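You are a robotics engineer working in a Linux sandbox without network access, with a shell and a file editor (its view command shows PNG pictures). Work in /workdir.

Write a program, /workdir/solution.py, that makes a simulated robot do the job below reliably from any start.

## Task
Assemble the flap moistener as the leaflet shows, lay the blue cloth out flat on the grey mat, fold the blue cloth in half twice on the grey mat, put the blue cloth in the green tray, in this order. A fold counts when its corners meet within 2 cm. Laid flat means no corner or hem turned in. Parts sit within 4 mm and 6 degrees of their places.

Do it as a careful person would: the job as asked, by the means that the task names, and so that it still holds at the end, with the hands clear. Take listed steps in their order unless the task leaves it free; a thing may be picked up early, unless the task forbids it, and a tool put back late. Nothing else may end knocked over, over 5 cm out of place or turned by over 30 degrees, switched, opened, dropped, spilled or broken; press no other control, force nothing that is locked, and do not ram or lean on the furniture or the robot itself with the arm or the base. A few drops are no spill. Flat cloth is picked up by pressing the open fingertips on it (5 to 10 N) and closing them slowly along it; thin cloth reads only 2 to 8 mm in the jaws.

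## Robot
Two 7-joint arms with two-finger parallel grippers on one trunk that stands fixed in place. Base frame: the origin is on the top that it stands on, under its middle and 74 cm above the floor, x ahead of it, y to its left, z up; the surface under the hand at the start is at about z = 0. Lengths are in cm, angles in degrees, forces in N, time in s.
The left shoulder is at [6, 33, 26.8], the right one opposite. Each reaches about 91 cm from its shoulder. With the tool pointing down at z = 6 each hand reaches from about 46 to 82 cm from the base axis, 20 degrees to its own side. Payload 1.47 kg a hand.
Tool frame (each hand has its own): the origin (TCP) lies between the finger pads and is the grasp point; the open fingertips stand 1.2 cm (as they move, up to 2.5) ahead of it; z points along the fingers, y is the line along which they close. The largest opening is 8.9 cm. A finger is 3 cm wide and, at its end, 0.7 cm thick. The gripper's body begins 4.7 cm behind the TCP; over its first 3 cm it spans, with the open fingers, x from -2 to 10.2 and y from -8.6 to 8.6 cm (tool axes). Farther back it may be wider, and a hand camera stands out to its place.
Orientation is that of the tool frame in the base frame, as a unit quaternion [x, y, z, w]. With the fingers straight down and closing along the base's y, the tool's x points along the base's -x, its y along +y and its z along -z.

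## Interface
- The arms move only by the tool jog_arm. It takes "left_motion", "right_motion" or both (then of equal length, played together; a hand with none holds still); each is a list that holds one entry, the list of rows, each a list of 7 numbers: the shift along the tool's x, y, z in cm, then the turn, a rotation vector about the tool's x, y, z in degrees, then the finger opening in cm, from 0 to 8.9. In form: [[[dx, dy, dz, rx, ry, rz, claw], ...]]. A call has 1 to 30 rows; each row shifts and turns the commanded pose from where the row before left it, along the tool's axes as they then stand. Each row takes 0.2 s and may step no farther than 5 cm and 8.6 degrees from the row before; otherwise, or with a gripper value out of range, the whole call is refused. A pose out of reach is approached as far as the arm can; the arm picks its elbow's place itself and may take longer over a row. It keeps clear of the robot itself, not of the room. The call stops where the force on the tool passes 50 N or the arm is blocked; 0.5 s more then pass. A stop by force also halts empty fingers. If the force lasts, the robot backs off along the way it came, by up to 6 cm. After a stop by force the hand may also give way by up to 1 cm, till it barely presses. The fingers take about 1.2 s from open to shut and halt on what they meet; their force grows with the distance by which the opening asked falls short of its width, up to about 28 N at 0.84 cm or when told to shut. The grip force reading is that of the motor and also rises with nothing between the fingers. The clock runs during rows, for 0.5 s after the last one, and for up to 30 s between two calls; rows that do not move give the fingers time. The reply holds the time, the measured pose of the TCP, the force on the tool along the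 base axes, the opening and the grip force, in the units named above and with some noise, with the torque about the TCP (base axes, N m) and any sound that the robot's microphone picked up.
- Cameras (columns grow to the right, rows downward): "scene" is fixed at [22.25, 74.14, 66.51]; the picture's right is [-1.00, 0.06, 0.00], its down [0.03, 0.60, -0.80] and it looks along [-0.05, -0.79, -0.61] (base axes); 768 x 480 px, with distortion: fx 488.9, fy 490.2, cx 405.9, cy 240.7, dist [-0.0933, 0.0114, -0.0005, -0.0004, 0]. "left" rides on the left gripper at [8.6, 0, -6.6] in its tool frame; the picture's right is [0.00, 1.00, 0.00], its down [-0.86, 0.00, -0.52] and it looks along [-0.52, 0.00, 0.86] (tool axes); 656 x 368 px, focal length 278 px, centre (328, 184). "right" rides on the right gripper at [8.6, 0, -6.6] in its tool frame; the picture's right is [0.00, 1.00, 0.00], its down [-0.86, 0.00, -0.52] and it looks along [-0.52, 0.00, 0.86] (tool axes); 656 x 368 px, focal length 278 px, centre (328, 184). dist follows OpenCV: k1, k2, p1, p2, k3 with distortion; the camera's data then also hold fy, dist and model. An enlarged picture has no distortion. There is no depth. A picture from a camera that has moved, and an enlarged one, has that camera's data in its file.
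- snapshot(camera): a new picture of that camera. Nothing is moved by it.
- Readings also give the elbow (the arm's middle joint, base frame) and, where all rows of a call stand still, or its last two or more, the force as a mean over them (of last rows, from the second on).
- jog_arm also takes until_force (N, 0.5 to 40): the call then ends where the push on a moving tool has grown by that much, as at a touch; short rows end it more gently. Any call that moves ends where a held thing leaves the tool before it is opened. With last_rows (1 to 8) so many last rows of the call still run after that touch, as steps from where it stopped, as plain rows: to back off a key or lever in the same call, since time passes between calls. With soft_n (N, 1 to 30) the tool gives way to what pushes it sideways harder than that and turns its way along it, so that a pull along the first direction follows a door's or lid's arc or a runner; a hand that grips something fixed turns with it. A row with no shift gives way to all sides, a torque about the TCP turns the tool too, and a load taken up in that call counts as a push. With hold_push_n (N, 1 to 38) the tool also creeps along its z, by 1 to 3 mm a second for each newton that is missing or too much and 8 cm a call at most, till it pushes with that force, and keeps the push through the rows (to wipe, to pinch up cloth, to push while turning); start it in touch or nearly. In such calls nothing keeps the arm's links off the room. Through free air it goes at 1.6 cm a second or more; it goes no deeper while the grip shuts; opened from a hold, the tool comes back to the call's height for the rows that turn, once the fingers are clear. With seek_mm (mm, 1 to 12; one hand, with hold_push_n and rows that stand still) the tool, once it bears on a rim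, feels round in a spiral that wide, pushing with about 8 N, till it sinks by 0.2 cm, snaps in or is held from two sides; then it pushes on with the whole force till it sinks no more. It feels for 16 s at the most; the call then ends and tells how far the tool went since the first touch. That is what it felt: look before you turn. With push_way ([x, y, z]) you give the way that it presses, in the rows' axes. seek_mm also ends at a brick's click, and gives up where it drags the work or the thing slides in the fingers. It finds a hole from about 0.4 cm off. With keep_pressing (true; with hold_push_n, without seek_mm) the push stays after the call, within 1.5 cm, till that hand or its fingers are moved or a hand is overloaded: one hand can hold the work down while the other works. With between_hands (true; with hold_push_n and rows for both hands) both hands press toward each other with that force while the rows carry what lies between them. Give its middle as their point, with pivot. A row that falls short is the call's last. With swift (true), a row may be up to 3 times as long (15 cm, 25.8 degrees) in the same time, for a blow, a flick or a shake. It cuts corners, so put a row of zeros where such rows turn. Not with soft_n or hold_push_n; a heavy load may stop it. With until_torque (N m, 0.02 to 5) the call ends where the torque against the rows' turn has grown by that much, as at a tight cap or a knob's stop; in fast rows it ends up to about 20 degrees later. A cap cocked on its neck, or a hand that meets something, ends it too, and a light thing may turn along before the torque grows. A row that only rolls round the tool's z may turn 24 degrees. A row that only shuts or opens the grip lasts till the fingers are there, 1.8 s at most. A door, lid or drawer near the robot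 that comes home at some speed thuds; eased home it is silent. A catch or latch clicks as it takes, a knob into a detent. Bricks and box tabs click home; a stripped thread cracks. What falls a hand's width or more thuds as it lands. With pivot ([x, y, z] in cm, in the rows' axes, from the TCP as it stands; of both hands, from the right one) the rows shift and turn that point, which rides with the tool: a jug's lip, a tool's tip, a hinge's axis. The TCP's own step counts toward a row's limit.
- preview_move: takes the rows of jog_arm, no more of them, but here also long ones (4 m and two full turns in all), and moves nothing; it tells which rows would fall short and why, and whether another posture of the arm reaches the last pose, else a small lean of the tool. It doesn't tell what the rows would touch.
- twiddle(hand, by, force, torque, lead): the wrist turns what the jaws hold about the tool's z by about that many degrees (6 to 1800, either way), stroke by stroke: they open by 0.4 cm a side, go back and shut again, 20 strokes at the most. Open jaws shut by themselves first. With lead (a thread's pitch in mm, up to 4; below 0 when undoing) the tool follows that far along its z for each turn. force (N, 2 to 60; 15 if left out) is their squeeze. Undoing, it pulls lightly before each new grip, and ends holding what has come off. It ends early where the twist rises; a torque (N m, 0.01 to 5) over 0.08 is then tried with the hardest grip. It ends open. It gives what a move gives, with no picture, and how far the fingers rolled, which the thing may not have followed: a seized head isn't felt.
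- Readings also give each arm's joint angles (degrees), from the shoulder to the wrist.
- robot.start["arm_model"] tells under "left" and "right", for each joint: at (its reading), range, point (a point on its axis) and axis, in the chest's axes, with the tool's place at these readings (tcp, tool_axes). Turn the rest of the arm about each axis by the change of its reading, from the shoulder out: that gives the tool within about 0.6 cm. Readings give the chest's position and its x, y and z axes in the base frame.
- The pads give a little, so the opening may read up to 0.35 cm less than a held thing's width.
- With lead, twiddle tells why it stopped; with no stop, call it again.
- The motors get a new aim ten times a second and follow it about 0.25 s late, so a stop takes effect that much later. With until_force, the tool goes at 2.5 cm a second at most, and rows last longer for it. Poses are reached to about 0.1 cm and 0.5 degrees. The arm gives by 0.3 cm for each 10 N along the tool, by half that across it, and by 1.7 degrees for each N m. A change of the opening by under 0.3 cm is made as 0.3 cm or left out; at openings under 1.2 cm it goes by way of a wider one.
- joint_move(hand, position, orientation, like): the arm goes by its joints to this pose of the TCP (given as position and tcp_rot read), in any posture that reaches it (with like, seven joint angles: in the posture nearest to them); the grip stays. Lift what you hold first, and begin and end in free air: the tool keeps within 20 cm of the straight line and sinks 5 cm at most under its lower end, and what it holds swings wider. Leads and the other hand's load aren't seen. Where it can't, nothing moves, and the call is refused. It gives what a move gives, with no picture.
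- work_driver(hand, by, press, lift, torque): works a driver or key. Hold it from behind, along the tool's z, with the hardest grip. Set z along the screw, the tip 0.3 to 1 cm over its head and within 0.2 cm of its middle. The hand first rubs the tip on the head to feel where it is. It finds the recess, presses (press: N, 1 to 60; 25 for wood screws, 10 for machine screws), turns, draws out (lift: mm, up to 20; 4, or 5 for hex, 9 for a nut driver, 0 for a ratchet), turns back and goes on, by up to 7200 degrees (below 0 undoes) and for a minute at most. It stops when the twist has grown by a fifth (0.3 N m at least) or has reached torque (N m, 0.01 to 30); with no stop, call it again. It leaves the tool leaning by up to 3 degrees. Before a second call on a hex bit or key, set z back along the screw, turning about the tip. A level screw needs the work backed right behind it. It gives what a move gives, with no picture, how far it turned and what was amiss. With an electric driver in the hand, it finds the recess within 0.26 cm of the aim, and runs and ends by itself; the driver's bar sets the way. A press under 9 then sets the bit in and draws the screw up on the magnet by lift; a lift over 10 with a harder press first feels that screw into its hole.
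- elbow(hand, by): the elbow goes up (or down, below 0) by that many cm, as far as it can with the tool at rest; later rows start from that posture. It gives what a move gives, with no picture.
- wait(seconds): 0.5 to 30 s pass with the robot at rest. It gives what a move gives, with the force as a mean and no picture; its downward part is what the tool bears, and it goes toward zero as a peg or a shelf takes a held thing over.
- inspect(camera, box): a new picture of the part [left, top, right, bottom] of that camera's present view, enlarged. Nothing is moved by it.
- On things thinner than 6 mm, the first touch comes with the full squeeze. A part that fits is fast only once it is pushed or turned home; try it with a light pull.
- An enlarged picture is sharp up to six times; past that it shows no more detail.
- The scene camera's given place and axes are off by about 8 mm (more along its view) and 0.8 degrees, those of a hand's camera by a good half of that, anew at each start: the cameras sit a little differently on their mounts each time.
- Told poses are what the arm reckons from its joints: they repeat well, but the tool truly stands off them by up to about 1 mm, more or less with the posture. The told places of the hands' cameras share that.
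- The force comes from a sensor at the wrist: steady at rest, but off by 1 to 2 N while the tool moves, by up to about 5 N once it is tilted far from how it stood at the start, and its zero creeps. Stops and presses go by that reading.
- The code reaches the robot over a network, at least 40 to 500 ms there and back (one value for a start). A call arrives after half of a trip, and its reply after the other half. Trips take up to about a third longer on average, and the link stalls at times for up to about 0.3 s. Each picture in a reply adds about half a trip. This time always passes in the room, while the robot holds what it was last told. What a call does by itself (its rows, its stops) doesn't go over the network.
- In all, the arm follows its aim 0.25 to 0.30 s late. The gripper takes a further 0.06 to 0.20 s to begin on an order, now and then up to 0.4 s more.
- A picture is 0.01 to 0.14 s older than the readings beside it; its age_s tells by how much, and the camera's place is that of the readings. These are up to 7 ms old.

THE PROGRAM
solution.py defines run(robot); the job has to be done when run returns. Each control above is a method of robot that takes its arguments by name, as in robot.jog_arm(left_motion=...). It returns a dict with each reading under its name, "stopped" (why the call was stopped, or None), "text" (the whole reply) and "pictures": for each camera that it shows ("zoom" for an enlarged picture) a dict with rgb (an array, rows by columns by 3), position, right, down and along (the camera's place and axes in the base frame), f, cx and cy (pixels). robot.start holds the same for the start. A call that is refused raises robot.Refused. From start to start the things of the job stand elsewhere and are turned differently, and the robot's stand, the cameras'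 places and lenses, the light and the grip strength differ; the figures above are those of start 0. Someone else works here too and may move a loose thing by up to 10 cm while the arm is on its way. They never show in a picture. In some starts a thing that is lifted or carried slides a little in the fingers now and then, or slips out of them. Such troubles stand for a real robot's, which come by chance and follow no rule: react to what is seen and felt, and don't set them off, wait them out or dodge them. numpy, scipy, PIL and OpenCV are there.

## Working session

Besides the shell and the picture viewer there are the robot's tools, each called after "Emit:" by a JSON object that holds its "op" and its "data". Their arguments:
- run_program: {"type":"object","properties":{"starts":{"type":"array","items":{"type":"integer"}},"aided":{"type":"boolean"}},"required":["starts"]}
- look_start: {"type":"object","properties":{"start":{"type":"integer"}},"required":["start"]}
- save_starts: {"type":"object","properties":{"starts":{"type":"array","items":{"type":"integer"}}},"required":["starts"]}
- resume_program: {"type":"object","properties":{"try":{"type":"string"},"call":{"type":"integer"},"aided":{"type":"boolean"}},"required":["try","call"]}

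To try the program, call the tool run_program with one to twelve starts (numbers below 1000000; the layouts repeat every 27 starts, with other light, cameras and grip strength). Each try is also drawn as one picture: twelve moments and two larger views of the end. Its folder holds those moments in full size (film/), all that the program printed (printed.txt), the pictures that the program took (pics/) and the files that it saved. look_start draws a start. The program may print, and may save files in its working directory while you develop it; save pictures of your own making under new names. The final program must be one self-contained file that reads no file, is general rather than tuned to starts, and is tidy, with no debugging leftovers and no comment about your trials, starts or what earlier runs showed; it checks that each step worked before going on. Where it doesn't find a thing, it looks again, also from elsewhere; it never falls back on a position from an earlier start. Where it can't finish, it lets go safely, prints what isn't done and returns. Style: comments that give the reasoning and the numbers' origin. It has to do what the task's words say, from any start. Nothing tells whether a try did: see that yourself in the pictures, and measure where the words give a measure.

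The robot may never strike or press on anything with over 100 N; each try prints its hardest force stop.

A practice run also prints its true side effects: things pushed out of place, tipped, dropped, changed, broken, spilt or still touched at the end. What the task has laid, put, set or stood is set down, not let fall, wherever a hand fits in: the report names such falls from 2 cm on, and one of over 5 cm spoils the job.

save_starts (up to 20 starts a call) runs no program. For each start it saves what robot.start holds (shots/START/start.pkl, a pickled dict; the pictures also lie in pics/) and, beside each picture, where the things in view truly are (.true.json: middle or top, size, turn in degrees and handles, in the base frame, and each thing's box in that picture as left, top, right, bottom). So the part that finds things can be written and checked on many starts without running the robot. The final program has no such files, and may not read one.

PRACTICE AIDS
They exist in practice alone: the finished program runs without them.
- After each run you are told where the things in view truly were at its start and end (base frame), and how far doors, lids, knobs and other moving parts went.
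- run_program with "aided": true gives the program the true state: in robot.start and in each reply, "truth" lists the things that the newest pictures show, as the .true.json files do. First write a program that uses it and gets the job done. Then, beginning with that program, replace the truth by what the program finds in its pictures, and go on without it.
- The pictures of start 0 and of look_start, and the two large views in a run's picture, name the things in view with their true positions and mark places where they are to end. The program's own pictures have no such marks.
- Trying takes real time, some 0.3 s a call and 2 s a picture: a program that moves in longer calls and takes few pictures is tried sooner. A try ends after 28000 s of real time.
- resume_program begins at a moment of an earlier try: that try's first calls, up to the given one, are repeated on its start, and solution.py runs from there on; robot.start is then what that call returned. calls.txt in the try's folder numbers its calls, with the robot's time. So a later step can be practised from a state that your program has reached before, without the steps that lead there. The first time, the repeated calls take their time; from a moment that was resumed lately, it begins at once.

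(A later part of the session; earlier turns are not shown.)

```bash
cd /workdir; ls; ls src dev; wc -l src/*.py; cat src/j_cloth.py
```

```text
__pycache__
dev
pics
runs
shots
solution.py
src
src_v1
src_v2
start0
view
dev:
build.sh
capdef.py
capfit.py
caps.py
chk.py
chk2.py
chk3.py
chk4.py
chk5.py
chk6.py
chk7.py
clothlog.py
cols.py
devlib.py
exp1.py
exp10.py
exp11.py
exp12.py
exp13.py
exp14.py
exp15.py
exp16.py
exp17.py
exp2.py
exp3.py
exp4.py
exp5.py
exp5lib.py
exp6.py
exp7.py
exp7lib.py
exp8.py
exp9.py
expcommon.py
firsts.py
geo.py
hangs.py
heaps.py
last.sh
lay2.py
layouts.py
lib0.py
mkstate.py
mont.py
outs.py
rect.py
sheet.py
show.py
state.py
t_feas.py
t_fit.py
t_hems.py
t_ik.py
t_parts.py
t_plan.py
t_room.py
t_room2.py
tail.py
tops.py
which.py

src:
a_head.py
b_arm.py
c_robot.py
d_camera.py
e_room.py
f_cloth_see.py
g_pair.py
h_parts.py
i_assemble.py
j_cloth.py
k_fold.py
   119 src/a_head.py
   169 src/b_arm.py
   326 src/c_robot.py
   143 src/d_camera.py
   182 src/e_room.py
   152 src/f_cloth_see.py
   105 src/g_pair.py
   351 src/h_parts.py
   411 src/i_assemble.py
   520 src/j_cloth.py
    99 src/k_fold.py
  2577 total
# ---------------------------------------------------------------------------------------------
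# Handling the cloth
# ---------------------------------------------------------------------------------------------

CLOTH_HOVER = 9.0        # clear of the crumpled cloth, which stands up to 6.5 high
HOLDING = 0.05           # the jaws read 0.00 when empty, about 0.1 on one layer
FIRM = 0.14              # and 0.16 or more on a tuft, which holds much better
# A pinch is the jaws' opening, and how far inside the cloth's edge the inner finger stands.
CORNER_PINCH = (3.0, 3.3)
FOLD_PINCH = (3.0, 3.3)
HEM_PINCH = (3.4, 3.6)


class Grip:
    """A place to pinch. The inner finger stays there while the outer one gathers the cloth."""

    def __init__(self, edge, inward, pinch):
        self.opening, depth = pinch
        self.inward, self.xy = inward, edge + inward * depth
        self.sides = (heading(inward) + 90, heading(inward) - 90)

    @classmethod
    def on(cls, corner):
        """A pinch creases the cloth for good, so it takes no more of a corner than it must."""
        return cls(corner.xy + corner.inward * max(corner.cut - 1.0, 0), corner.inward, CORNER_PINCH)

    def spots(self, side):
        """Over the place, and down on it."""
        xy = self.xy - self.inward * self.opening / 2
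        return Spot(xy, CLOTH_HOVER, side, self.opening), Spot(xy, 0, side, self.opening)


class ClothHands:
    """What the hands can do with the cloth: see it, pinch it, lead it and let it go."""

    def __init__(self, rig, mat, centre, screens):
        self.rig, self.mat, self.centre, self.screens = rig, mat, np.array(centre[:2]), screens
        self.arms, self.planner = list(rig.arms.values()), Planner(rig)

    def masked(self, view):
        for thing in self.screens:
            view.hide(thing.corners())
        return view

    def look(self, size=30.0, distance=46.0, level=0.2):
        """The cloth's outline, from as many views as it takes to see all round it."""
        views, outline = [], None
        for _ in range(4):
            area = Box(self.centre, self.mat[2], size, size, 0).corners()[::2]
            try:
                views.insert(0, self.masked(self.rig.look_down(
                    area, distance, not_from=views[0].pose()[0] if views else None)))
            except Trouble:
                distance = 52.0 if distance < 50 else 38.0
                continue
            outline, whole = trace_cloth(views, self.centre, 36, level)
            if outline is None:
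                outline, distance = trace_cloth(views, (28, 0), 72, level)[0], 56.0
            if outline is not None:
                shift, self.centre = dist(outline.centre, self.centre), outline.centre
                if whole and shift < distance / 4:
                    break
        if outline is None:
            raise Trouble("the cloth is not to be seen")
        return outline

    def approach(self, poses):
        """Bring the hands to the first of these stations, and an idle arm out of their way."""
        rig, hovers = self.rig, poses[0]
        for arm in hovers if len(hovers) == 1 else ():
            rig.make_way(rig.other(arm), np.vstack(
                [rig.bulk(arm, arm.posture(*pose[arm][:2])) for pose in poses]))
        for order in itertools.permutations(hovers):
            try:
                for arm in order:
                    rig.travel(arm, *hovers[arm])
                    arm.busy = True
                return
            except Trouble as trouble:
                last = trouble
                for arm in hovers:
                    arm.busy = False
        raise last

    def touch(self, arm, p):
        self.rig.move(arm, p - 0.8 * UP, step=0.3, until_force=3)

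    def still_there(self, arm, outline):
        """Whether the cloth near this hand lies as it was seen: someone may have moved it."""
        view, near = self.masked(self.rig.look(arm)), outline.loop[::3]
        out = -left_of(np.roll(near, -2, axis=0) - np.roll(near, 2, axis=0))
        out *= 1.6 / np.linalg.norm(out, axis=1, keepdims=True)
        inside = (near - out)[np.linalg.norm(near - arm.p[:2], axis=1) < 9]
        outside = (near + out)[np.linalg.norm(near - arm.p[:2], axis=1) < 6]
        right = []
        for points, blue in ((inside, True), (outside, False)):
            pixels = view.project(np.c_[points, np.full(len(points), 0.2)])
            seen = view.sample(navy(view), pixels[None])[0] > CLOTH_BLUE
            right.append((seen == blue)[view.shows(pixels)])
        self.agreement = [(len(r), np.mean(r) if len(r) else 1) for r in right]
        return all(len(r) < 6 or np.mean(r) > least for r, least in zip(right, (0.4, 0.3)))

    def pinch(self, grips, poses, outline):
        """Go to the first two stations, press the open fingertips on the cloth and close them."""
        rig, downs = self.rig, poses[1]
        self.approach(poses)
        rig.move_both([{arm: (p + 1.5 * UP, r, claw) for arm, (p, r, claw) in downs.items()}])
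        for arm in downs:
            self.touch(arm, downs[arm][0])
        if not self.still_there(arm, outline):
            raise Trouble("the cloth has been moved")
        for arm, (p, r, opening) in downs.items():
            inward = at(grips[arm].inward, 0)
            for wider in (0.0, 0.6, 1.2):
                if wider:
                    rig.move(arm, at(p, p[2] + 1.2), claw=opening + wider)
                    rig.move(arm, arm.aim_p + inward * wider)
                    self.touch(arm, p + inward * wider)
                start, half = arm.aim_p, arm.claw / 2
                rig.jog({arm: [(start + inward * half * s, arm.aim_r, 2 * half * (1 - s))
                               for s in (0, 0, 0.2, 0.4, 0.6, 0.8, 1, 1)]}, hold_push_n=7)
                self.pinched(arm, wider)
                if arm.opening > FIRM:
                    break
            if arm.opening < HOLDING:
                raise Trouble(f"the {arm.name} hand does not catch the cloth")

    def pinched(self, arm, wider):
        pass

    def lead(self, poses, step=3.0):
        """Take the holding hands through these stations."""
        stopped = self.rig.move_both(poses, step)
        if stopped or any(arm.opening < HOLDING for arm in poses[0]):
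            raise Trouble(stopped or "the cloth slipped out of the fingers")

    def release(self, arms, away=None):
        """Open these hands and lift them off the cloth, on to the station `away` if one is given."""
        rig = self.rig
        rig.jog({arm: [(arm.aim_p, arm.aim_r, max(arm.claw, 3.0))] for arm in arms})
        for arm in arms:
            arm.busy = False
        back = {arm: (arm.aim_p - 4 * arm.aim_r[:, 2], arm.aim_r, arm.claw) for arm in arms}
        try:
            rig.move_both([back] + [{arm: (*away[arm][:2], arm.claw) for arm in arms}] * bool(away), 4.0)
        except Trouble:
            pass
        for arm in arms:
            rig.withdraw(arm, 6.0)

    def one_hand(self, ways, floor=-1.5):
        """(arm, poses, index) for the best of these (cost, spots) with either hand, or None."""
        best = (floor, None)
        for index, (cost, spots) in enumerate(ways):
            for arm in self.arms:
                score, poses = self.planner.plan([{arm: spot} for spot in spots], best[0] + cost)
                if poses is not None and score - cost > best[0] and self.planner.passable(poses):
                    best = (score - cost, (arm, poses, index))
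        return best[1]

    def stroke(self, edge, inward, depth):
        """Smooth a curled corner: one fingertip holds the cloth `depth` inside it, and the other
        brushes outward over it as the jaws open. False if no hand gets there."""
        narrow = 1.2
        found = self.one_hand([(0, [Spot(edge + inward * (depth - opening / 2), z, side, opening)
                                    for z, opening in ((7, narrow), (0, narrow), (0, FULL_OPEN),
                                                       (7, FULL_OPEN))])
                               for side in (heading(inward) + 90, heading(inward) - 90)])
        if found is None:
            return False
        arm, poses, _ = found
        self.approach(poses)
        # Leaning by 3 degrees puts the push on the holding finger; else the cloth slides along.
        p, r = poses[1][arm][0], turn(at(left_of(inward), 0), STROKE_LEAN) @ poses[1][arm][1]
        self.rig.move(arm, p + 1.5 * UP, r)
        self.touch(arm, p)
        start, outward = arm.aim_p, r[:, 1] * -np.sign(r[:2, 1] @ inward)
        self.rig.jog({arm: [(start + outward * (opening - narrow) / 2
                             + r[:, 2] * (tip_lead(narrow) - tip_lead(opening)), r, opening)
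                            for opening in (narrow, *np.linspace(narrow, FULL_OPEN, 12), FULL_OPEN)]},
                     hold_push_n=4)
        self.release([arm], poses[-1])
        return True

    def slide(self, outline, goal):
        """Slide the flat cloth to (x, y, turn): the open fingertips press on it near the edge
        that leads, so that they draw most of it rather than push it."""
        quad = outline.quad()
        middle, swing = quad.mean(axis=0), wrap(goal[2] - heading(quad[1] - quad[0]), 90)
        onward, ways = unit(goal[:2] - middle), []
        ahead = next(s for s in np.arange(18, -1, -0.5) if s == 0 or min(
            outline.depth(middle + onward * s + left_of(onward) * aside) for aside in (-5, 5)) > 1.5)
        for back, side in itertools.product((0, 2, 4, 7), (0, 180)):
            ways.append((back / 5, [
                Spot(middle + (goal[:2] - middle) * s + way(heading(onward) + swing * s) * (ahead - back),
                     z, heading(onward) + side + swing * s, FULL_OPEN)
                for s, z in ((0, 7), (0, 0), (1, 0), (1, 7))]))
        found = self.one_hand(ways, -2.0)
        if found is None:
            raise Trouble("no hand can slide the cloth onto the mat")
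        arm, poses, _ = found
        self.approach(poses)
        (p, r, _), (end, end_r, _) = poses[1][arm], poses[2][arm]
        self.rig.move(arm, p + 1.5 * UP, r)
        self.touch(arm, p)
        here = (arm.aim_p, arm.aim_r, FULL_OPEN)
        self.rig.jog({arm: [here] + self.rig.line(here, (end + arm.aim_p - p, end_r, FULL_OPEN), 1.0)},
                     hold_push_n=4)
        self.centre = np.array(goal[:2])
        self.release([arm], poses[-1])


STROKE_LEAN = 3.0


class Spreader(ClothHands):
    """Lays the cloth out.

    Hung from one point, its lowest point is a corner. Trailed so over the mat, it shows two
    opposite corners; drawn taut by those, it lies down as a triangle whose short sides are hems;
    drawn taut by a hem, it lies down flat.
    """

    HELD_IN = CORNER_PINCH[1] / np.sqrt(2)     # a held corner's place, in from each hem

    def ease(self, xy):
        """0 where a hand can come straight down; below that, by how many cm it is hemmed in."""
        point = at(xy, 1)[None]
        return min(0, dist(xy, (0, 0)) - 17, *(dist(xy, arm.base) - 22 for arm in self.arms),
                   *(thing.distance(point)[0] - 7 for thing in self.rig.obstacles.values()))

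    def free(self, points):
        """How far cloth that lay on these points would be from things, robot and the top's edge."""
        feet = np.vstack([MAST[:1]] + [arm.shape[:1] for arm in self.arms])
        edge = (points[:, :2] - self.mat[:2]) @ self.rig.obstacles["wall"].normal + EDGE_FROM_MAT
        return min(gap(np.c_[points, 0 * points[:, 0]], feet), edge.min(),
                   *(thing.distance(points).min() - 1 for thing in self.rig.obstacles.values()))

    def on_mat(self, along, across):
        """The point this far from the mat's middle along it, and across it toward the wall."""
        back = self.rig.obstacles["wall"].normal
        return self.mat[:2] + along * left_of(back) + across * back

    def room_for(self, middle, toward, length, depth):
        marks = np.linspace(-0.5, 0.5, 11)
        cover = np.array([(x * depth, y * length, 0.5) for x in marks for y in marks])
        return self.free(placed(cover, (*middle, toward)))

    def beds(self, by_hem):
        """Places to lay the square or the triangle, best first: (cost, middle, travel heading).

        The hands' next work will be at its corners, so those have to be easy to get at.
        """
        length, depth = (CLOTH_SIDE, CLOTH_SIDE) if by_hem else (38.0, 22.0)
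        beds, home = [], self.home()
        for u, v, toward in itertools.product(range(-12, 13, 3), range(-9, 19, 3),
                                              range(0, 360, 90 if by_hem else 45)):
            middle, toward = self.on_mat(u, v), self.mat[2] + toward
            ahead, aside = way(toward) * (depth / 2 - 2), way(toward + 90) * (length / 2 - 2)
            corners = [middle + a * ahead + b * aside * (a > 0 or by_hem)
                       for a in (1, -1) for b in (1, -1)]
            if self.room_for(middle, toward, length, depth) > 2.5:
                beds.append((dist(middle, home) / 20 - sum(map(self.ease, corners)) / 3, middle, toward))
        return sorted(beds, key=lambda bed: bed[0])[:60]

    def home(self):
        """The place on the mat where the hands can best fold the cloth."""
        places = []
        for u, v in itertools.product(np.linspace(-9, 9, 13), np.linspace(-3, 3, 7)):
            middle = self.on_mat(u, v)
            cramps = [self.ease(middle + way(self.mat[2] + angle) * 17) for angle in range(45, 360, 90)]
            room = min(self.room_for(middle, self.mat[2], CLOTH_SIDE, CLOTH_SIDE), 2.0)
            places.append((np.linalg.norm(cramps) / 4 - 2 * room + abs(v) / 10 + abs(u) / 30, middle))
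        return min(places, key=lambda place: place[0])[1]

    def abreast(self, middle, across, span, z, cameras, twist=0.0):
        """A station of both hands; `across` is the heading from the right one to the left one.

        With a twist of 45 the jaws close along the diagonals of a cloth that lies to the left
        of that heading.
        """
        return {arm: Spot(middle + sign * way(across) * span / 2, z, across + camera + sign * twist)
                for arm, sign, camera in zip(self.arms, (1, -1), cameras)}

    def laying(self, bed, across, cameras, run_up, span):
        """Stations from hanging to lying. The way follows the curve in which the cloth trails
        over the mat, so that it is drawn a little all the while and its corners straighten."""
        by_hem, toward = span < CLOTH_SIDE, way(bed[2])
        hang = CLOTH_SIDE - self.HELD_IN if by_hem else 22.0
        end = bed[1] + toward * (CLOTH_SIDE / 2 - self.HELD_IN if by_hem else 10)
        twist = 45 * by_hem * np.sign(way(across + 90) @ -toward)
        return [self.abreast(end - toward * back, across, span - 0.4 * share, z, cameras, twist * share)
                for back, z, share in ((hang + run_up, hang + 4, 0), (hang - 3, hang - 4, 0),
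                                       (0.45 * hang, 0.55 * hang, 0.2), (3, 4.5, 0.8), (0, 0.6, 1))]

    def lifting(self, holds, hanging, cameras):
        """Stations from holds {arm: (point, side)} to the station where the cloth hangs."""
        (left, _), (right, _) = (holds[arm] for arm in self.arms)
        high = [hanging[arm].tip for arm in self.arms]
        across, middle = heading(left - right), (left + right)[:2] / 2
        swing, goal = wrap(heading(high[0] - high[1]) - across), (high[0] + high[1])[:2] / 2
        span = min(dist(left, right) - 1.0, dist(*high))
        first = self.abreast(middle, across, span, max(left[2], 12), cameras)
        return [{arm: Spot(spot.tip, spot.tip[2], spot.side + wrap(holds[arm][1] - spot.side) / 2)
                 for arm, spot in first.items()},
                self.abreast((middle + goal) / 2, across + swing / 2, span, max(left[2], 26), cameras),
                self.abreast(goal, across + swing, span, high[0][2], cameras)]

    def best_bed(self, beds, holds, span, inside=0, before=(), floor=-9.0):
        """(score, poses up to hanging, how to lay) for hands that hold the cloth at these places.

        `inside` is 1 if the cloth lies to the left of the way from the right hand to the left.
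        """
        best, plan = (floor, None, None), self.planner.plan
        start = heading(holds[self.arms[0]][0] - holds[self.arms[1]][0])
        choices = [[c for c in (0, 180) if abs(wrap(holds[arm][1] - start - c)) < 100]
                   for arm in self.arms]
        options = []
        for bed, sense, run_up in itertools.product(beds, (90, -90), (8, 4)):
            swing = abs(wrap(bed[2] + sense - start))
            cost = bed[0] + swing / 300 + (8 - run_up) / 10 + self.FLIP * (inside * sense < 0)
            if swing < 125:
                options.append((cost, bed, bed[2] + sense, run_up))
        for cost, bed, across, run_up in sorted(options, key=lambda option: option[0]):
            for cameras in itertools.product(*choices):
                if 2.0 - cost < best[0] + 0.2:
                    return best
                lay = self.laying(bed, across, cameras, run_up, span)
                below = np.linspace(*(at(spot.tip, 3) for spot in lay[0].values()), 9)
                if self.free(below) < 1 or plan(lay[::-1], best[0] + cost + 0.1)[1] is None:
                    continue
                way_up = [*before, *self.lifting(holds, lay[0], cameras)]
                score, poses = plan(way_up + lay, best[0] + cost + 0.1)
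                if poses is not None and self.planner.passable(poses):
                    best = (score - cost, poses[:len(way_up)], (bed, across, cameras, run_up))
        return best

    FLIP = 0.5

    def stretch(self, across):
        """Draw the hands apart until the cloth is taut; returns the span that it then has."""
        left, right = self.arms
        slack = (right.force - left.force)[:2] @ way(across) / 2
        for _ in range(4):
            count = int((39 - dist(left.tips(), right.tips())) / 0.8)
            self.rig.jog({arm: [(arm.aim_p + at(way(across), 0) * sign * 0.4 * (k + 1), arm.aim_r, 0)
                                for k in range(max(count, 1))]
                          for arm, sign in ((left, 1), (right, -1))}, until_force=2.5)
            pull = (right.force - left.force)[:2] @ way(across) / 2 - slack
            if min(left.opening, right.opening) < HOLDING:
                break
            if pull > 0.6:
                # The cloth gives by about 0.8 cm for each newton.
                return dist(left.tips(), right.tips()) - 0.8 * min(pull, 2.0) + 0.2
        raise Trouble("the cloth does not come taut")

    def spread(self, outline, first, last, span):
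        """Take two corners, about this far apart once taut, and lay the cloth from them.

        False if the hands cannot.
        """
        best, beds = (-9.0, None), self.beds(span < CLOTH_SIDE)
        for corners, inside in (((last, first), 1), ((first, last), -1)):
            grips = dict(zip(self.arms, map(Grip.on, corners)))
            for sides in itertools.product(*(grip.sides for grip in grips.values())):
                down = [dict(zip(self.arms, spots)) for spots in zip(
                    *(grip.spots(side) for grip, side in zip(grips.values(), sides)))]
                if self.planner.plan(down)[1] is not None:
                    holds = {arm: (at(grips[arm].xy, 0), side) for arm, side in zip(self.arms, sides)}
                    score, poses, how = self.best_bed(
                        beds, holds, span, inside * (span < CLOTH_SIDE), down, best[0])
                    if poses is not None:
                        best = (score, poses, how, grips)
        if best[1] is None:
            return False
        _, poses, how, grips = best
        self.pinch(grips, poses, outline)
        self.lead(poses[2:], 4.0)
        expected, span = span, self.stretch(how[1])
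        poses = self.planner.plan(self.laying(*how, span))[1]
        if (poses is None or (span < CLOTH_SIDE) != (expected < CLOTH_SIDE)
                or not self.planner.passable(poses)):
            holds = {arm: (arm.tips(), side_of(arm.r)) for arm in self.arms}
            _, way_up, how = self.best_bed(self.beds(span < CLOTH_SIDE), holds, span)
            if way_up is None:
                raise Trouble("the hands have no room to lay the cloth")
            poses = way_up + self.planner.plan(self.laying(*how, span))[1]
        self.lead(poses, 2.0)
        self.centre = how[0][1]
        self.release(self.arms, poses[-3])
        return True

    def trailing(self, arm, tip, side, before=()):
        """(score, poses) for lifting the cloth from there and trailing it, 40 cm long, on the top.

        It is to lie crosswise before the robot, with one end handy for each arm.
        """
        lines, best = [], (-9.0, None)
        for u, v, slant, sense in itertools.product((-8, -4, 0, 4, 8), range(-12, 25, 6),
                                                    (-40, -20, 0, 20, 40), (90, -90)):
            middle, onward = self.on_mat(u, v), way(sense + slant)
            start, end = middle - onward * 21, middle + onward * 19
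            if self.free(np.linspace(at(start, 1), at(end, 1), 9)) > 6:
                lines.append((abs(v) / 25 + abs(u) / 50 + abs(slant) / 80 + dist(tip[:2], start) / 100
                              - (self.ease(start + 3 * onward) + self.ease(end)) / 3, start, onward))
        for cost, start, onward in sorted(lines, key=lambda line: line[0])[:60]:
            for swing in (0, 60, -60):
                if 2.0 - cost - abs(swing) / 200 < best[0] + 0.2:
                    continue
                spots = [*before, Spot(tip, max(tip[2], 14), side),
                         Spot((tip[:2] + start) / 2, max(tip[2], 30), side + swing / 2),
                         *(Spot(start + onward * s, z, side + swing)
                           for s, z in ((0, 39), (14, 28), (28, 14), (38, 4), (40, 1)))]
                score, poses = self.planner.plan([{arm: spot} for spot in spots], best[0] + cost)
                if poses is not None and self.planner.passable(poses):
                    best = max(best, (score - cost - abs(swing) / 200, poses), key=lambda b: b[0])
        return best

    def lay_trail(self, arm, poses):
        self.lead(poses, 3.5)
        self.head = arm.tips()[:2]
        self.centre = (self.head + poses[-5][arm][0][:2]) / 2
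        self.release([arm], poses[-3])

    head = None      # where the cloth was last let go after trailing it

    def trail(self, outline, skip):
        """Take the likeliest of the cloth's own corners, but for the first few, and trail it."""
        def promise(corner):
            if self.head is not None:
                return dist(corner.xy, self.head)
            return (min(*corner.legs, 7) / 7 - corner.oddness()
                    + dist(corner.xy, outline.centre) / 8)

        corners = sorted(outline.corners, key=promise, reverse=True)
        for corner in corners[skip:] + corners[:skip]:
            grip = Grip.on(corner)
            _, poses, arm = max(((*self.trailing(arm, at(grip.xy, 0), side, grip.spots(side)), arm)
                                 for arm in self.arms for side in grip.sides
                                 if self.planner.plan([{arm: s} for s in grip.spots(side)])[1]),
                                key=lambda option: option[0], default=(0, None, None))
            if poses is not None:
                self.pinch({arm: grip}, poses, outline)
                return self.lay_trail(arm, poses[2:])
        raise Trouble("no hand can take the cloth where it lies")

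    def put_down(self):
        """After trouble: let go of the cloth, first trailing it on the top if it hangs."""
        busy = [arm for arm in self.arms if arm.busy]
        high = [arm for arm in busy if arm.opening > HOLDING and arm.claw == 0 and arm.tips()[2] > 6]
        if len(busy) > len(high[:1]):
            self.release([arm for arm in busy if arm not in high[:1]])
        for arm in high[:1]:
            try:
                poses = self.trailing(arm, arm.tips(), side_of(arm.r))[1]
                if poses is not None:
                    self.rig.make_way(self.rig.other(arm), np.vstack(
                        [self.rig.bulk(arm, arm.posture(*pose[arm][:2])) for pose in poses]))
                    return self.lay_trail(arm, poses)
                self.rig.move(arm, at(arm.aim_p, 4), step=2, until_force=5)
            except Trouble:
                pass
            self.release([arm])

    def overhang(self, points):
        """How far these points stand out over the mat's edges."""
        local = (np.asarray(points) - self.mat[:2]) @ turn(UP, self.mat[2])[:2, :2]
        return float((np.abs(local) - np.divide(MAT_SIZE, 2)).max())

    def smooth(self, outline, least):
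        """Stroke the corners of which more than `least` is missing; False if none was stroked."""
        quad, done = outline.quad(), False
        for corner in quad:
            cut, diagonal = -outline.depth(corner), unit(quad.mean(axis=0) - corner)
            # A flap's tip lies mirrored in its crease, and the stroke has to begin beyond it.
            crease = outline.loop[np.linalg.norm(outline.loop - corner, axis=1).argmin()]
            inward = unit(diagonal + unit(crease - corner) * np.clip(cut - 1.5, 0, 2))
            if cut > least:
                done |= self.stroke(corner, inward, max(2 * cut + 3.2, 6.5))
        return done

    def lay_flat(self):
        """Spread the cloth until it lies flat on the mat; returns its outline."""
        widest, stuck, strokes, slides = 0.0, 0, 0, 0
        for attempt in range(ROUNDS):
            try:
                outline = self.look()
                share, quad = outline.area / CLOTH_SIDE ** 2, outline.quad()
                if share > 0.9 and np.abs(sides_of(quad) - CLOTH_SIDE).max() < 1.5:
                    # Open but for its corners. A flat corner shows up to 0.6 short.
                    strokes += 1
                    if strokes < 5 and self.smooth(outline, 0.9 if strokes > 1 else 0.65):
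                        continue
                    if min(map(outline.depth, quad)) > -1.2 and share > 0.97:
                        home = np.r_[self.home(), self.mat[2]]
                        if self.overhang(quad) < 1.0 and dist(quad.mean(axis=0), home[:2]) < 1.2 + slides:
                            return outline
                        slides += 1
                        self.slide(outline, home)
                        continue
                widest, stuck = (share, 0) if share > min(widest + 0.05, 0.8) else (widest, stuck + 1)
                ends, strokes, slides = outline.ends(), 0, 0
                if self.head is not None and dist(ends[0].xy, ends[1].xy) > 31:
                    pairs = [(*ends, 34.0)]
                elif self.head is None and share > 0.33 and stuck < 3:
                    pairs = [(a, b, 24.0) for doubt, a, b in outline.hems()[:4] if doubt < 1 + share]
                else:
                    pairs = []
                if any(self.spread(outline, *pair) for pair in pairs):
                    self.head = None
                else:
                    self.trail(outline, attempt // 4 % 2 * (self.head is None))
                    widest, stuck = 0.0, 0
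            except Trouble as trouble:
                print(f"cloth: {trouble}; looking again")
                self.put_down()
        raise Trouble("the cloth does not lie flat")


ROUNDS = 12
```

```bash
cd /workdir; cat src/k_fold.py; cat dev/exp17.py; cat dev/clothlog.py; cat dev/tail.py; cat dev/which.py
```

```text
class Folder(Spreader):
    """Folds the flat cloth twice and puts it in the tray."""

    # The held edge's way over to the opposite one: (share of the way, height). It stays under
    # the triangle that a taut cloth would make, so that the lower half is not drawn along.
    ARC = ((0.04, 2.5), (0.22, 7.5), (0.47, 11.0), (0.7, 9.0), (0.92, 3.6), (1.0, 0.9))

    BEYOND, TILT = 0.0, 0.0

    def fold_once(self, outline):
        """Both hands take a hem by its corners and lay them on the opposite corners."""
        quad, best = outline.quad(), (-4.0, None)
        grips = [Grip(corner, unit(quad.mean(axis=0) - corner), FOLD_PINCH) for corner in quad]
        for k, sense in itertools.product(range(4), (1, -1)):
            pairs = dict(zip(self.arms, ((grips[k], grips[(k - sense) % 4]),
                                         (grips[(k + sense) % 4], grips[(k + 2 * sense) % 4]))))
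            for turned in itertools.product((0, 1), repeat=2):
                ways = {}
                for (arm, (grip, goal)), which in zip(pairs.items(), turned):
                    # The corner turns over like a hinge, onto the other finger's side.
                    side, swing = grip.sides[which], wrap(heading(-goal.inward) - heading(grip.inward))
                    ways[arm] = [*grip.spots(side), *(
                        Spot(grip.xy + (goal.xy - goal.inward * self.BEYOND - grip.xy) * share, z,
                             side + swing * share, 0, -goal.inward * self.TILT * share ** 2)
                        for share, z in self.ARC)]
                score, poses = self.planner.plan(
                    [dict(zip(ways, spots)) for spots in zip(*ways.values())], best[0])
                score += sum(self.ease(goal.xy) for _, goal in pairs.values()) / 3
                if poses is not None and score > best[0] and self.planner.passable(poses):
                    best = (score, poses, pairs)
        if best[1] is None:
            raise Trouble("the hands cannot reach the cloth's corners")
        _, poses, pairs = best
        self.pinch({arm: pair[0] for arm, pair in pairs.items()}, poses, outline)
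        self.lead(poses[2:], 2.0)
        self.release(self.arms, poses[-4])
        self.goals = [goal for _, goal in pairs.values()]
        open_edge = np.mean([pair[1].xy for pair in pairs.values()], axis=0)
        self.centre = (open_edge + quad.mean(axis=0)) / 2
        return unit(open_edge - quad.mean(axis=0))

    def fold_again(self, outline, open_side, tray):
        """One hand takes a short edge, both layers, and lays it on the opposite one."""
        quad, best = outline.quad(), (-3.0, None)
        first = int(np.argmin(sides_of(quad))) % 2
        edges = [(quad[k] + quad[(k + 1) % 4]) / 2 + open_side * 1.0 for k in (first, first + 2)]
        for (start, end), arm in itertools.product((edges, edges[::-1]), self.arms):
            grip, goal = (Grip(a, unit(b - a), HEM_PINCH) for a, b in ((start, end), (end, start)))
            for side in grip.sides:
                spots = [*grip.spots(side), *(Spot(grip.xy + (goal.xy - grip.xy) * share, z + 0.3, side)
                                              for share, z in self.ARC)]
                score, poses = self.planner.plan([{arm: spot} for spot in spots])
                score -= 1.0 * (dist(end, tray.centre[:2]) > dist(start, tray.centre[:2]))
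                if poses is not None and score > best[0]:
                    best = (score, poses, arm, grip, goal)
        if best[1] is None:
            raise Trouble("no hand can reach the cloth's ends")
        _, poses, arm, grip, goal = best
        self.pinch({arm: grip}, poses, outline)
        self.lead(poses[2:], 2.0)
        self.release([arm], poses[-4])
        self.centre = goal.xy + goal.inward * 3.5
        return -goal.inward

    def to_tray(self, outline, open_sides, tray):
        """One hand takes all four layers by an open edge and draws them down into the tray."""
        quad, best = outline.quad(), (-1.5, None)
        middle, corners = quad.mean(axis=0), unit(sum(open_sides))
        for k, arm, toward in itertools.product(range(4), self.arms, range(0, 360, 90)):
            edge, out = (quad[k] + quad[k - 1]) / 2, -left_of(unit(quad[k] - quad[k - 1]))
            if out @ corners < 0.3:
                continue
            aside = left_of(out) @ corners * 1.4
            grip = Grip(edge + left_of(out) * aside, -out, HEM_PINCH)
            hang, onward = 2 * dist(edge, middle) - HEM_PINCH[1], way(heading(tray.axes[:, 0]) + toward)
            end = tray.centre[:2] + onward * (dist(edge, middle) - HEM_PINCH[1]) + left_of(onward) * aside
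            for side in grip.sides:
                turned = side + heading(onward) - heading(out)
                take = [*grip.spots(side), Spot(grip.xy + grip.inward * 3, 6, side),
                        Spot(grip.xy + grip.inward * 7, hang + 5, side)]
                lay = [Spot(end - onward * back, z, turned) for back, z in (
                    (hang + 1, hang + 5), (hang + 0.5, hang + 1.5), (0.55 * hang, 0.75 * hang),
                    (2, 4.2), (0, 1.5))]
                plans = [self.planner.plan([{arm: spot} for spot in spots], best[0])
                         for spots in (take, lay)]
                if min(plans[0][0], plans[1][0]) > best[0]:
                    best = (min(plans[0][0], plans[1][0]), plans[0][1], plans[1][1], arm, grip, hang)
        if best[1] is None:
            raise Trouble("no hand can take the cloth to the tray")
        _, take, lay, arm, grip, hang = best
        self.pinch({arm: grip}, take, outline)
        self.lead(take[2:], 2.0)
        load = np.array([(x, 0, z, 2.0) for x in (-6, 0, 6) for z in (hang / 2, hang + 1)])
        self.rig.travel(arm, *lay[0][arm], load=load)
        self.lead(lay[1:], 1.5)
        self.release([arm])
        self.centre = tray.centre[:2]
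def corners(tag, goals=None):
    K = np.array(SPY[0].T['blue cloth']['own_corners'])
    if goals:
        for g in goals:
            c = g.xy - g.inward * FOLD_PINCH[1]; near = K[np.argsort(np.linalg.norm(K[:, :2] - c, axis=1))[:2]]
            log('  ##', tag, 'D %.1f' % dist(*near), *['(in %.1f as %.1f z %.1f)' % ((k[:2] - c) @ g.inward, (k[:2] - c) @ left_of(g.inward), k[2]) for k in near])
    else: log('  ##', tag, 'D %.1f xy %.1f' % (max(dist(a, b) for a in K for b in K), max(dist(a[:2], b[:2]) for a in K for b in K)), K[:, 2])
_wrap(ClothHands, 'stroke', lambda s, a, r: '%s %.1f %s' % (a[0], a[2], r))
_wrap(ClothHands, 'slide', lambda s, a, r: '%s -> %s' % (a[0].centre, a[1]))
def run(robot):
    global FOLD_PINCH, HEM_PINCH
    s = which(robot)
    if s in (1, 5, 9, 14, 25): FOLD_PINCH = (2.4, 2.7)
    if s in (1, 5, 11, 13, 20): Folder.TILT = 35
    if s in (13, 11, 1, 3, 2): HEM_PINCH = (2.6, 2.8)
    log('variant', s, FOLD_PINCH, Folder.TILT, HEM_PINCH)
    rig, job, tray = cloth_job(robot)
    outline = job.lay_flat(); builtins.print('flat')
    a = job.fold_once(outline); outline = job.look(26, 36, 0.4); corners('fold1', job.goals)
    for g in job.goals: job.stroke(g.xy - g.inward * FOLD_PINCH[1], g.inward, 7.0)
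    outline = job.look(26, 36, 0.4); corners('stroked', job.goals)
    b = job.fold_again(outline, a, tray); outline = job.look(16, 28, 0.7); corners('fold2')
    del rig.obstacles['tray']; job.planner.known.clear()
    job.to_tray(outline, (a, b), tray); outline = job.look(20, 30, 1.1); corners('tray'); builtins.print('done')
def tc(tag):
    s = SPY[0]; t = s.T.get('blue cloth')
    if t: log(s.n, tag, 'truth', t['own_corners'], t['lies_open'], t['top_z'])
def _look(s, a, r):
    tc('look'); q = r.quad()
    pickle.dump(dict(n=SPY[0].n, loop=r.loop, corners=[(c.xy, c.angle) for c in r.corners], truth=SPY[0].T.get('blue cloth')), OUTS); OUTS.flush()
    return 'area %.2f long %.0f sides %s cut %s over %.1f hems %s' % (r.area / CLOTH_SIDE ** 2, dist(*[c.xy for c in r.ends()]), sides_of(q), np.array([-r.depth(c) for c in q]), s.overhang(q), [round(h[0], 2) for h in r.hems()[:3]])
OUTS = open('outs.pkl', 'wb')
_wrap(ClothHands, 'look', _look)
_wrap(ClothHands, 'pinched', lambda s, a, r: '%s +%.1f %s o %.2f f %s' % (a[0].name, a[1], a[0].tips(), a[0].opening, a[0].force))
_wrap(ClothHands, 'still_there', lambda s, a, r: None if min(x[1] for x in s.agreement) > 0.85 else '%s %s' % (r, np.array(s.agreement).ravel()))
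_wrap(Spreader, 'stretch', lambda s, a, r: '%.1f %s %s' % (r, s.arms[0].force, s.arms[1].force))
_wrap(Spreader, 'spread', lambda s, a, r: '%s %s' % (a[3], r))
_wrap(Spreader, 'trail', lambda s, a, r: '')
_lay = Spreader.laying
_rel = ClothHands.release
def _release(s, *a):
    log(SPY[0].n, 'release', *['%s %s %d %.2f' % (x.name[0], x.tips(), side_of(x.r), x.opening) for x in a[0]]); _rel(s, *a)
ClothHands.release = _release
def cloth_job(robot):
    robot = Spy(robot); rig = Rig(robot)
    mat, views = survey(rig)
    pickle.dump({h: rig.arms[h].mount for h in HANDS}, open('mounts.pkl', 'wb'))
    tray = rig.obstacles['tray'] = patch(views, greenness, 0.12, 1.1, 200)
    job = Assembly(rig, mat, views)
    b = patch(views, navy, 0.9, 3.3, 70)
    pickle.dump((mat, rig.obstacles.keys().__repr__()), open('mat.pkl', 'wb'))
    pickle.dump({n: (type(o).__name__, o.__dict__) for n, o in rig.obstacles.items()}, open('room.pkl', 'wb'))
    return rig, Folder(rig, mat, b.centre, [Box(job.well.p, job.well.yaw, 10.4, 7.6, 6)]), tray
def finish(rig, job, tray, outline):
    a = job.fold_once(outline); outline = job.look(26, 36, 0.4)
    b = job.fold_again(outline, a, tray); outline = job.look(16, 28, 0.7)
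    del rig.obstacles['tray']; job.planner.known.clear()
    job.to_tray(outline, (a, b), tray); outline = job.look(20, 30, 1.1)
run = guarded(run)
KEYS = {(39.01, -3.42, 29.02): 0, (37.02, 12.82, 35.31): 1, (36.34, 14.65, 35.22): 2, (38.47, -7.21, 35.34): 3, (44.28, 13.66, 29.13): 4, (37.06, 12.71, 33.71): 5, (38.71, 51.1, 32.05): 6, (38.88, 4.24, 30.57): 7, (45.57, -8.11, 27.4): 8, (38.99, -3.53, 27.53): 9, (38.68, 6.12, 31.48): 10, (45.19, 10.37, 27.34): 11, (48.57, -8.87, 25.11): 12, (38.79, 5.19, 29.45): 13, (36.94, 13.01, 35.1): 14, (42.87, 17.21, 28.23): 15, (45.88, 5.94, 24.86): 16, (46.27, -0.14, 25.44): 17, (46.28, -0.65, 27.43): 18, (56.7, 6.63, 26.03): 19, (43.13, 16.77, 27.16): 20, (38.62, 6.47, 29.14): 21, (38.87, -4.76, 27.69): 22, (37.93, 9.89, 29.03): 23, (37.72, 10.51, 31.34): 24, (38.49, -7.35, 31.79): 25, (38.64, 6.28, 33.72): 26, (38.92, -4.0, 28.96): 27, (38.77, 5.32, 30.91): 28}
def which(robot): return min(KEYS.items(), key=lambda k: dist(k[0], robot.start["left_position"]))[1]
```

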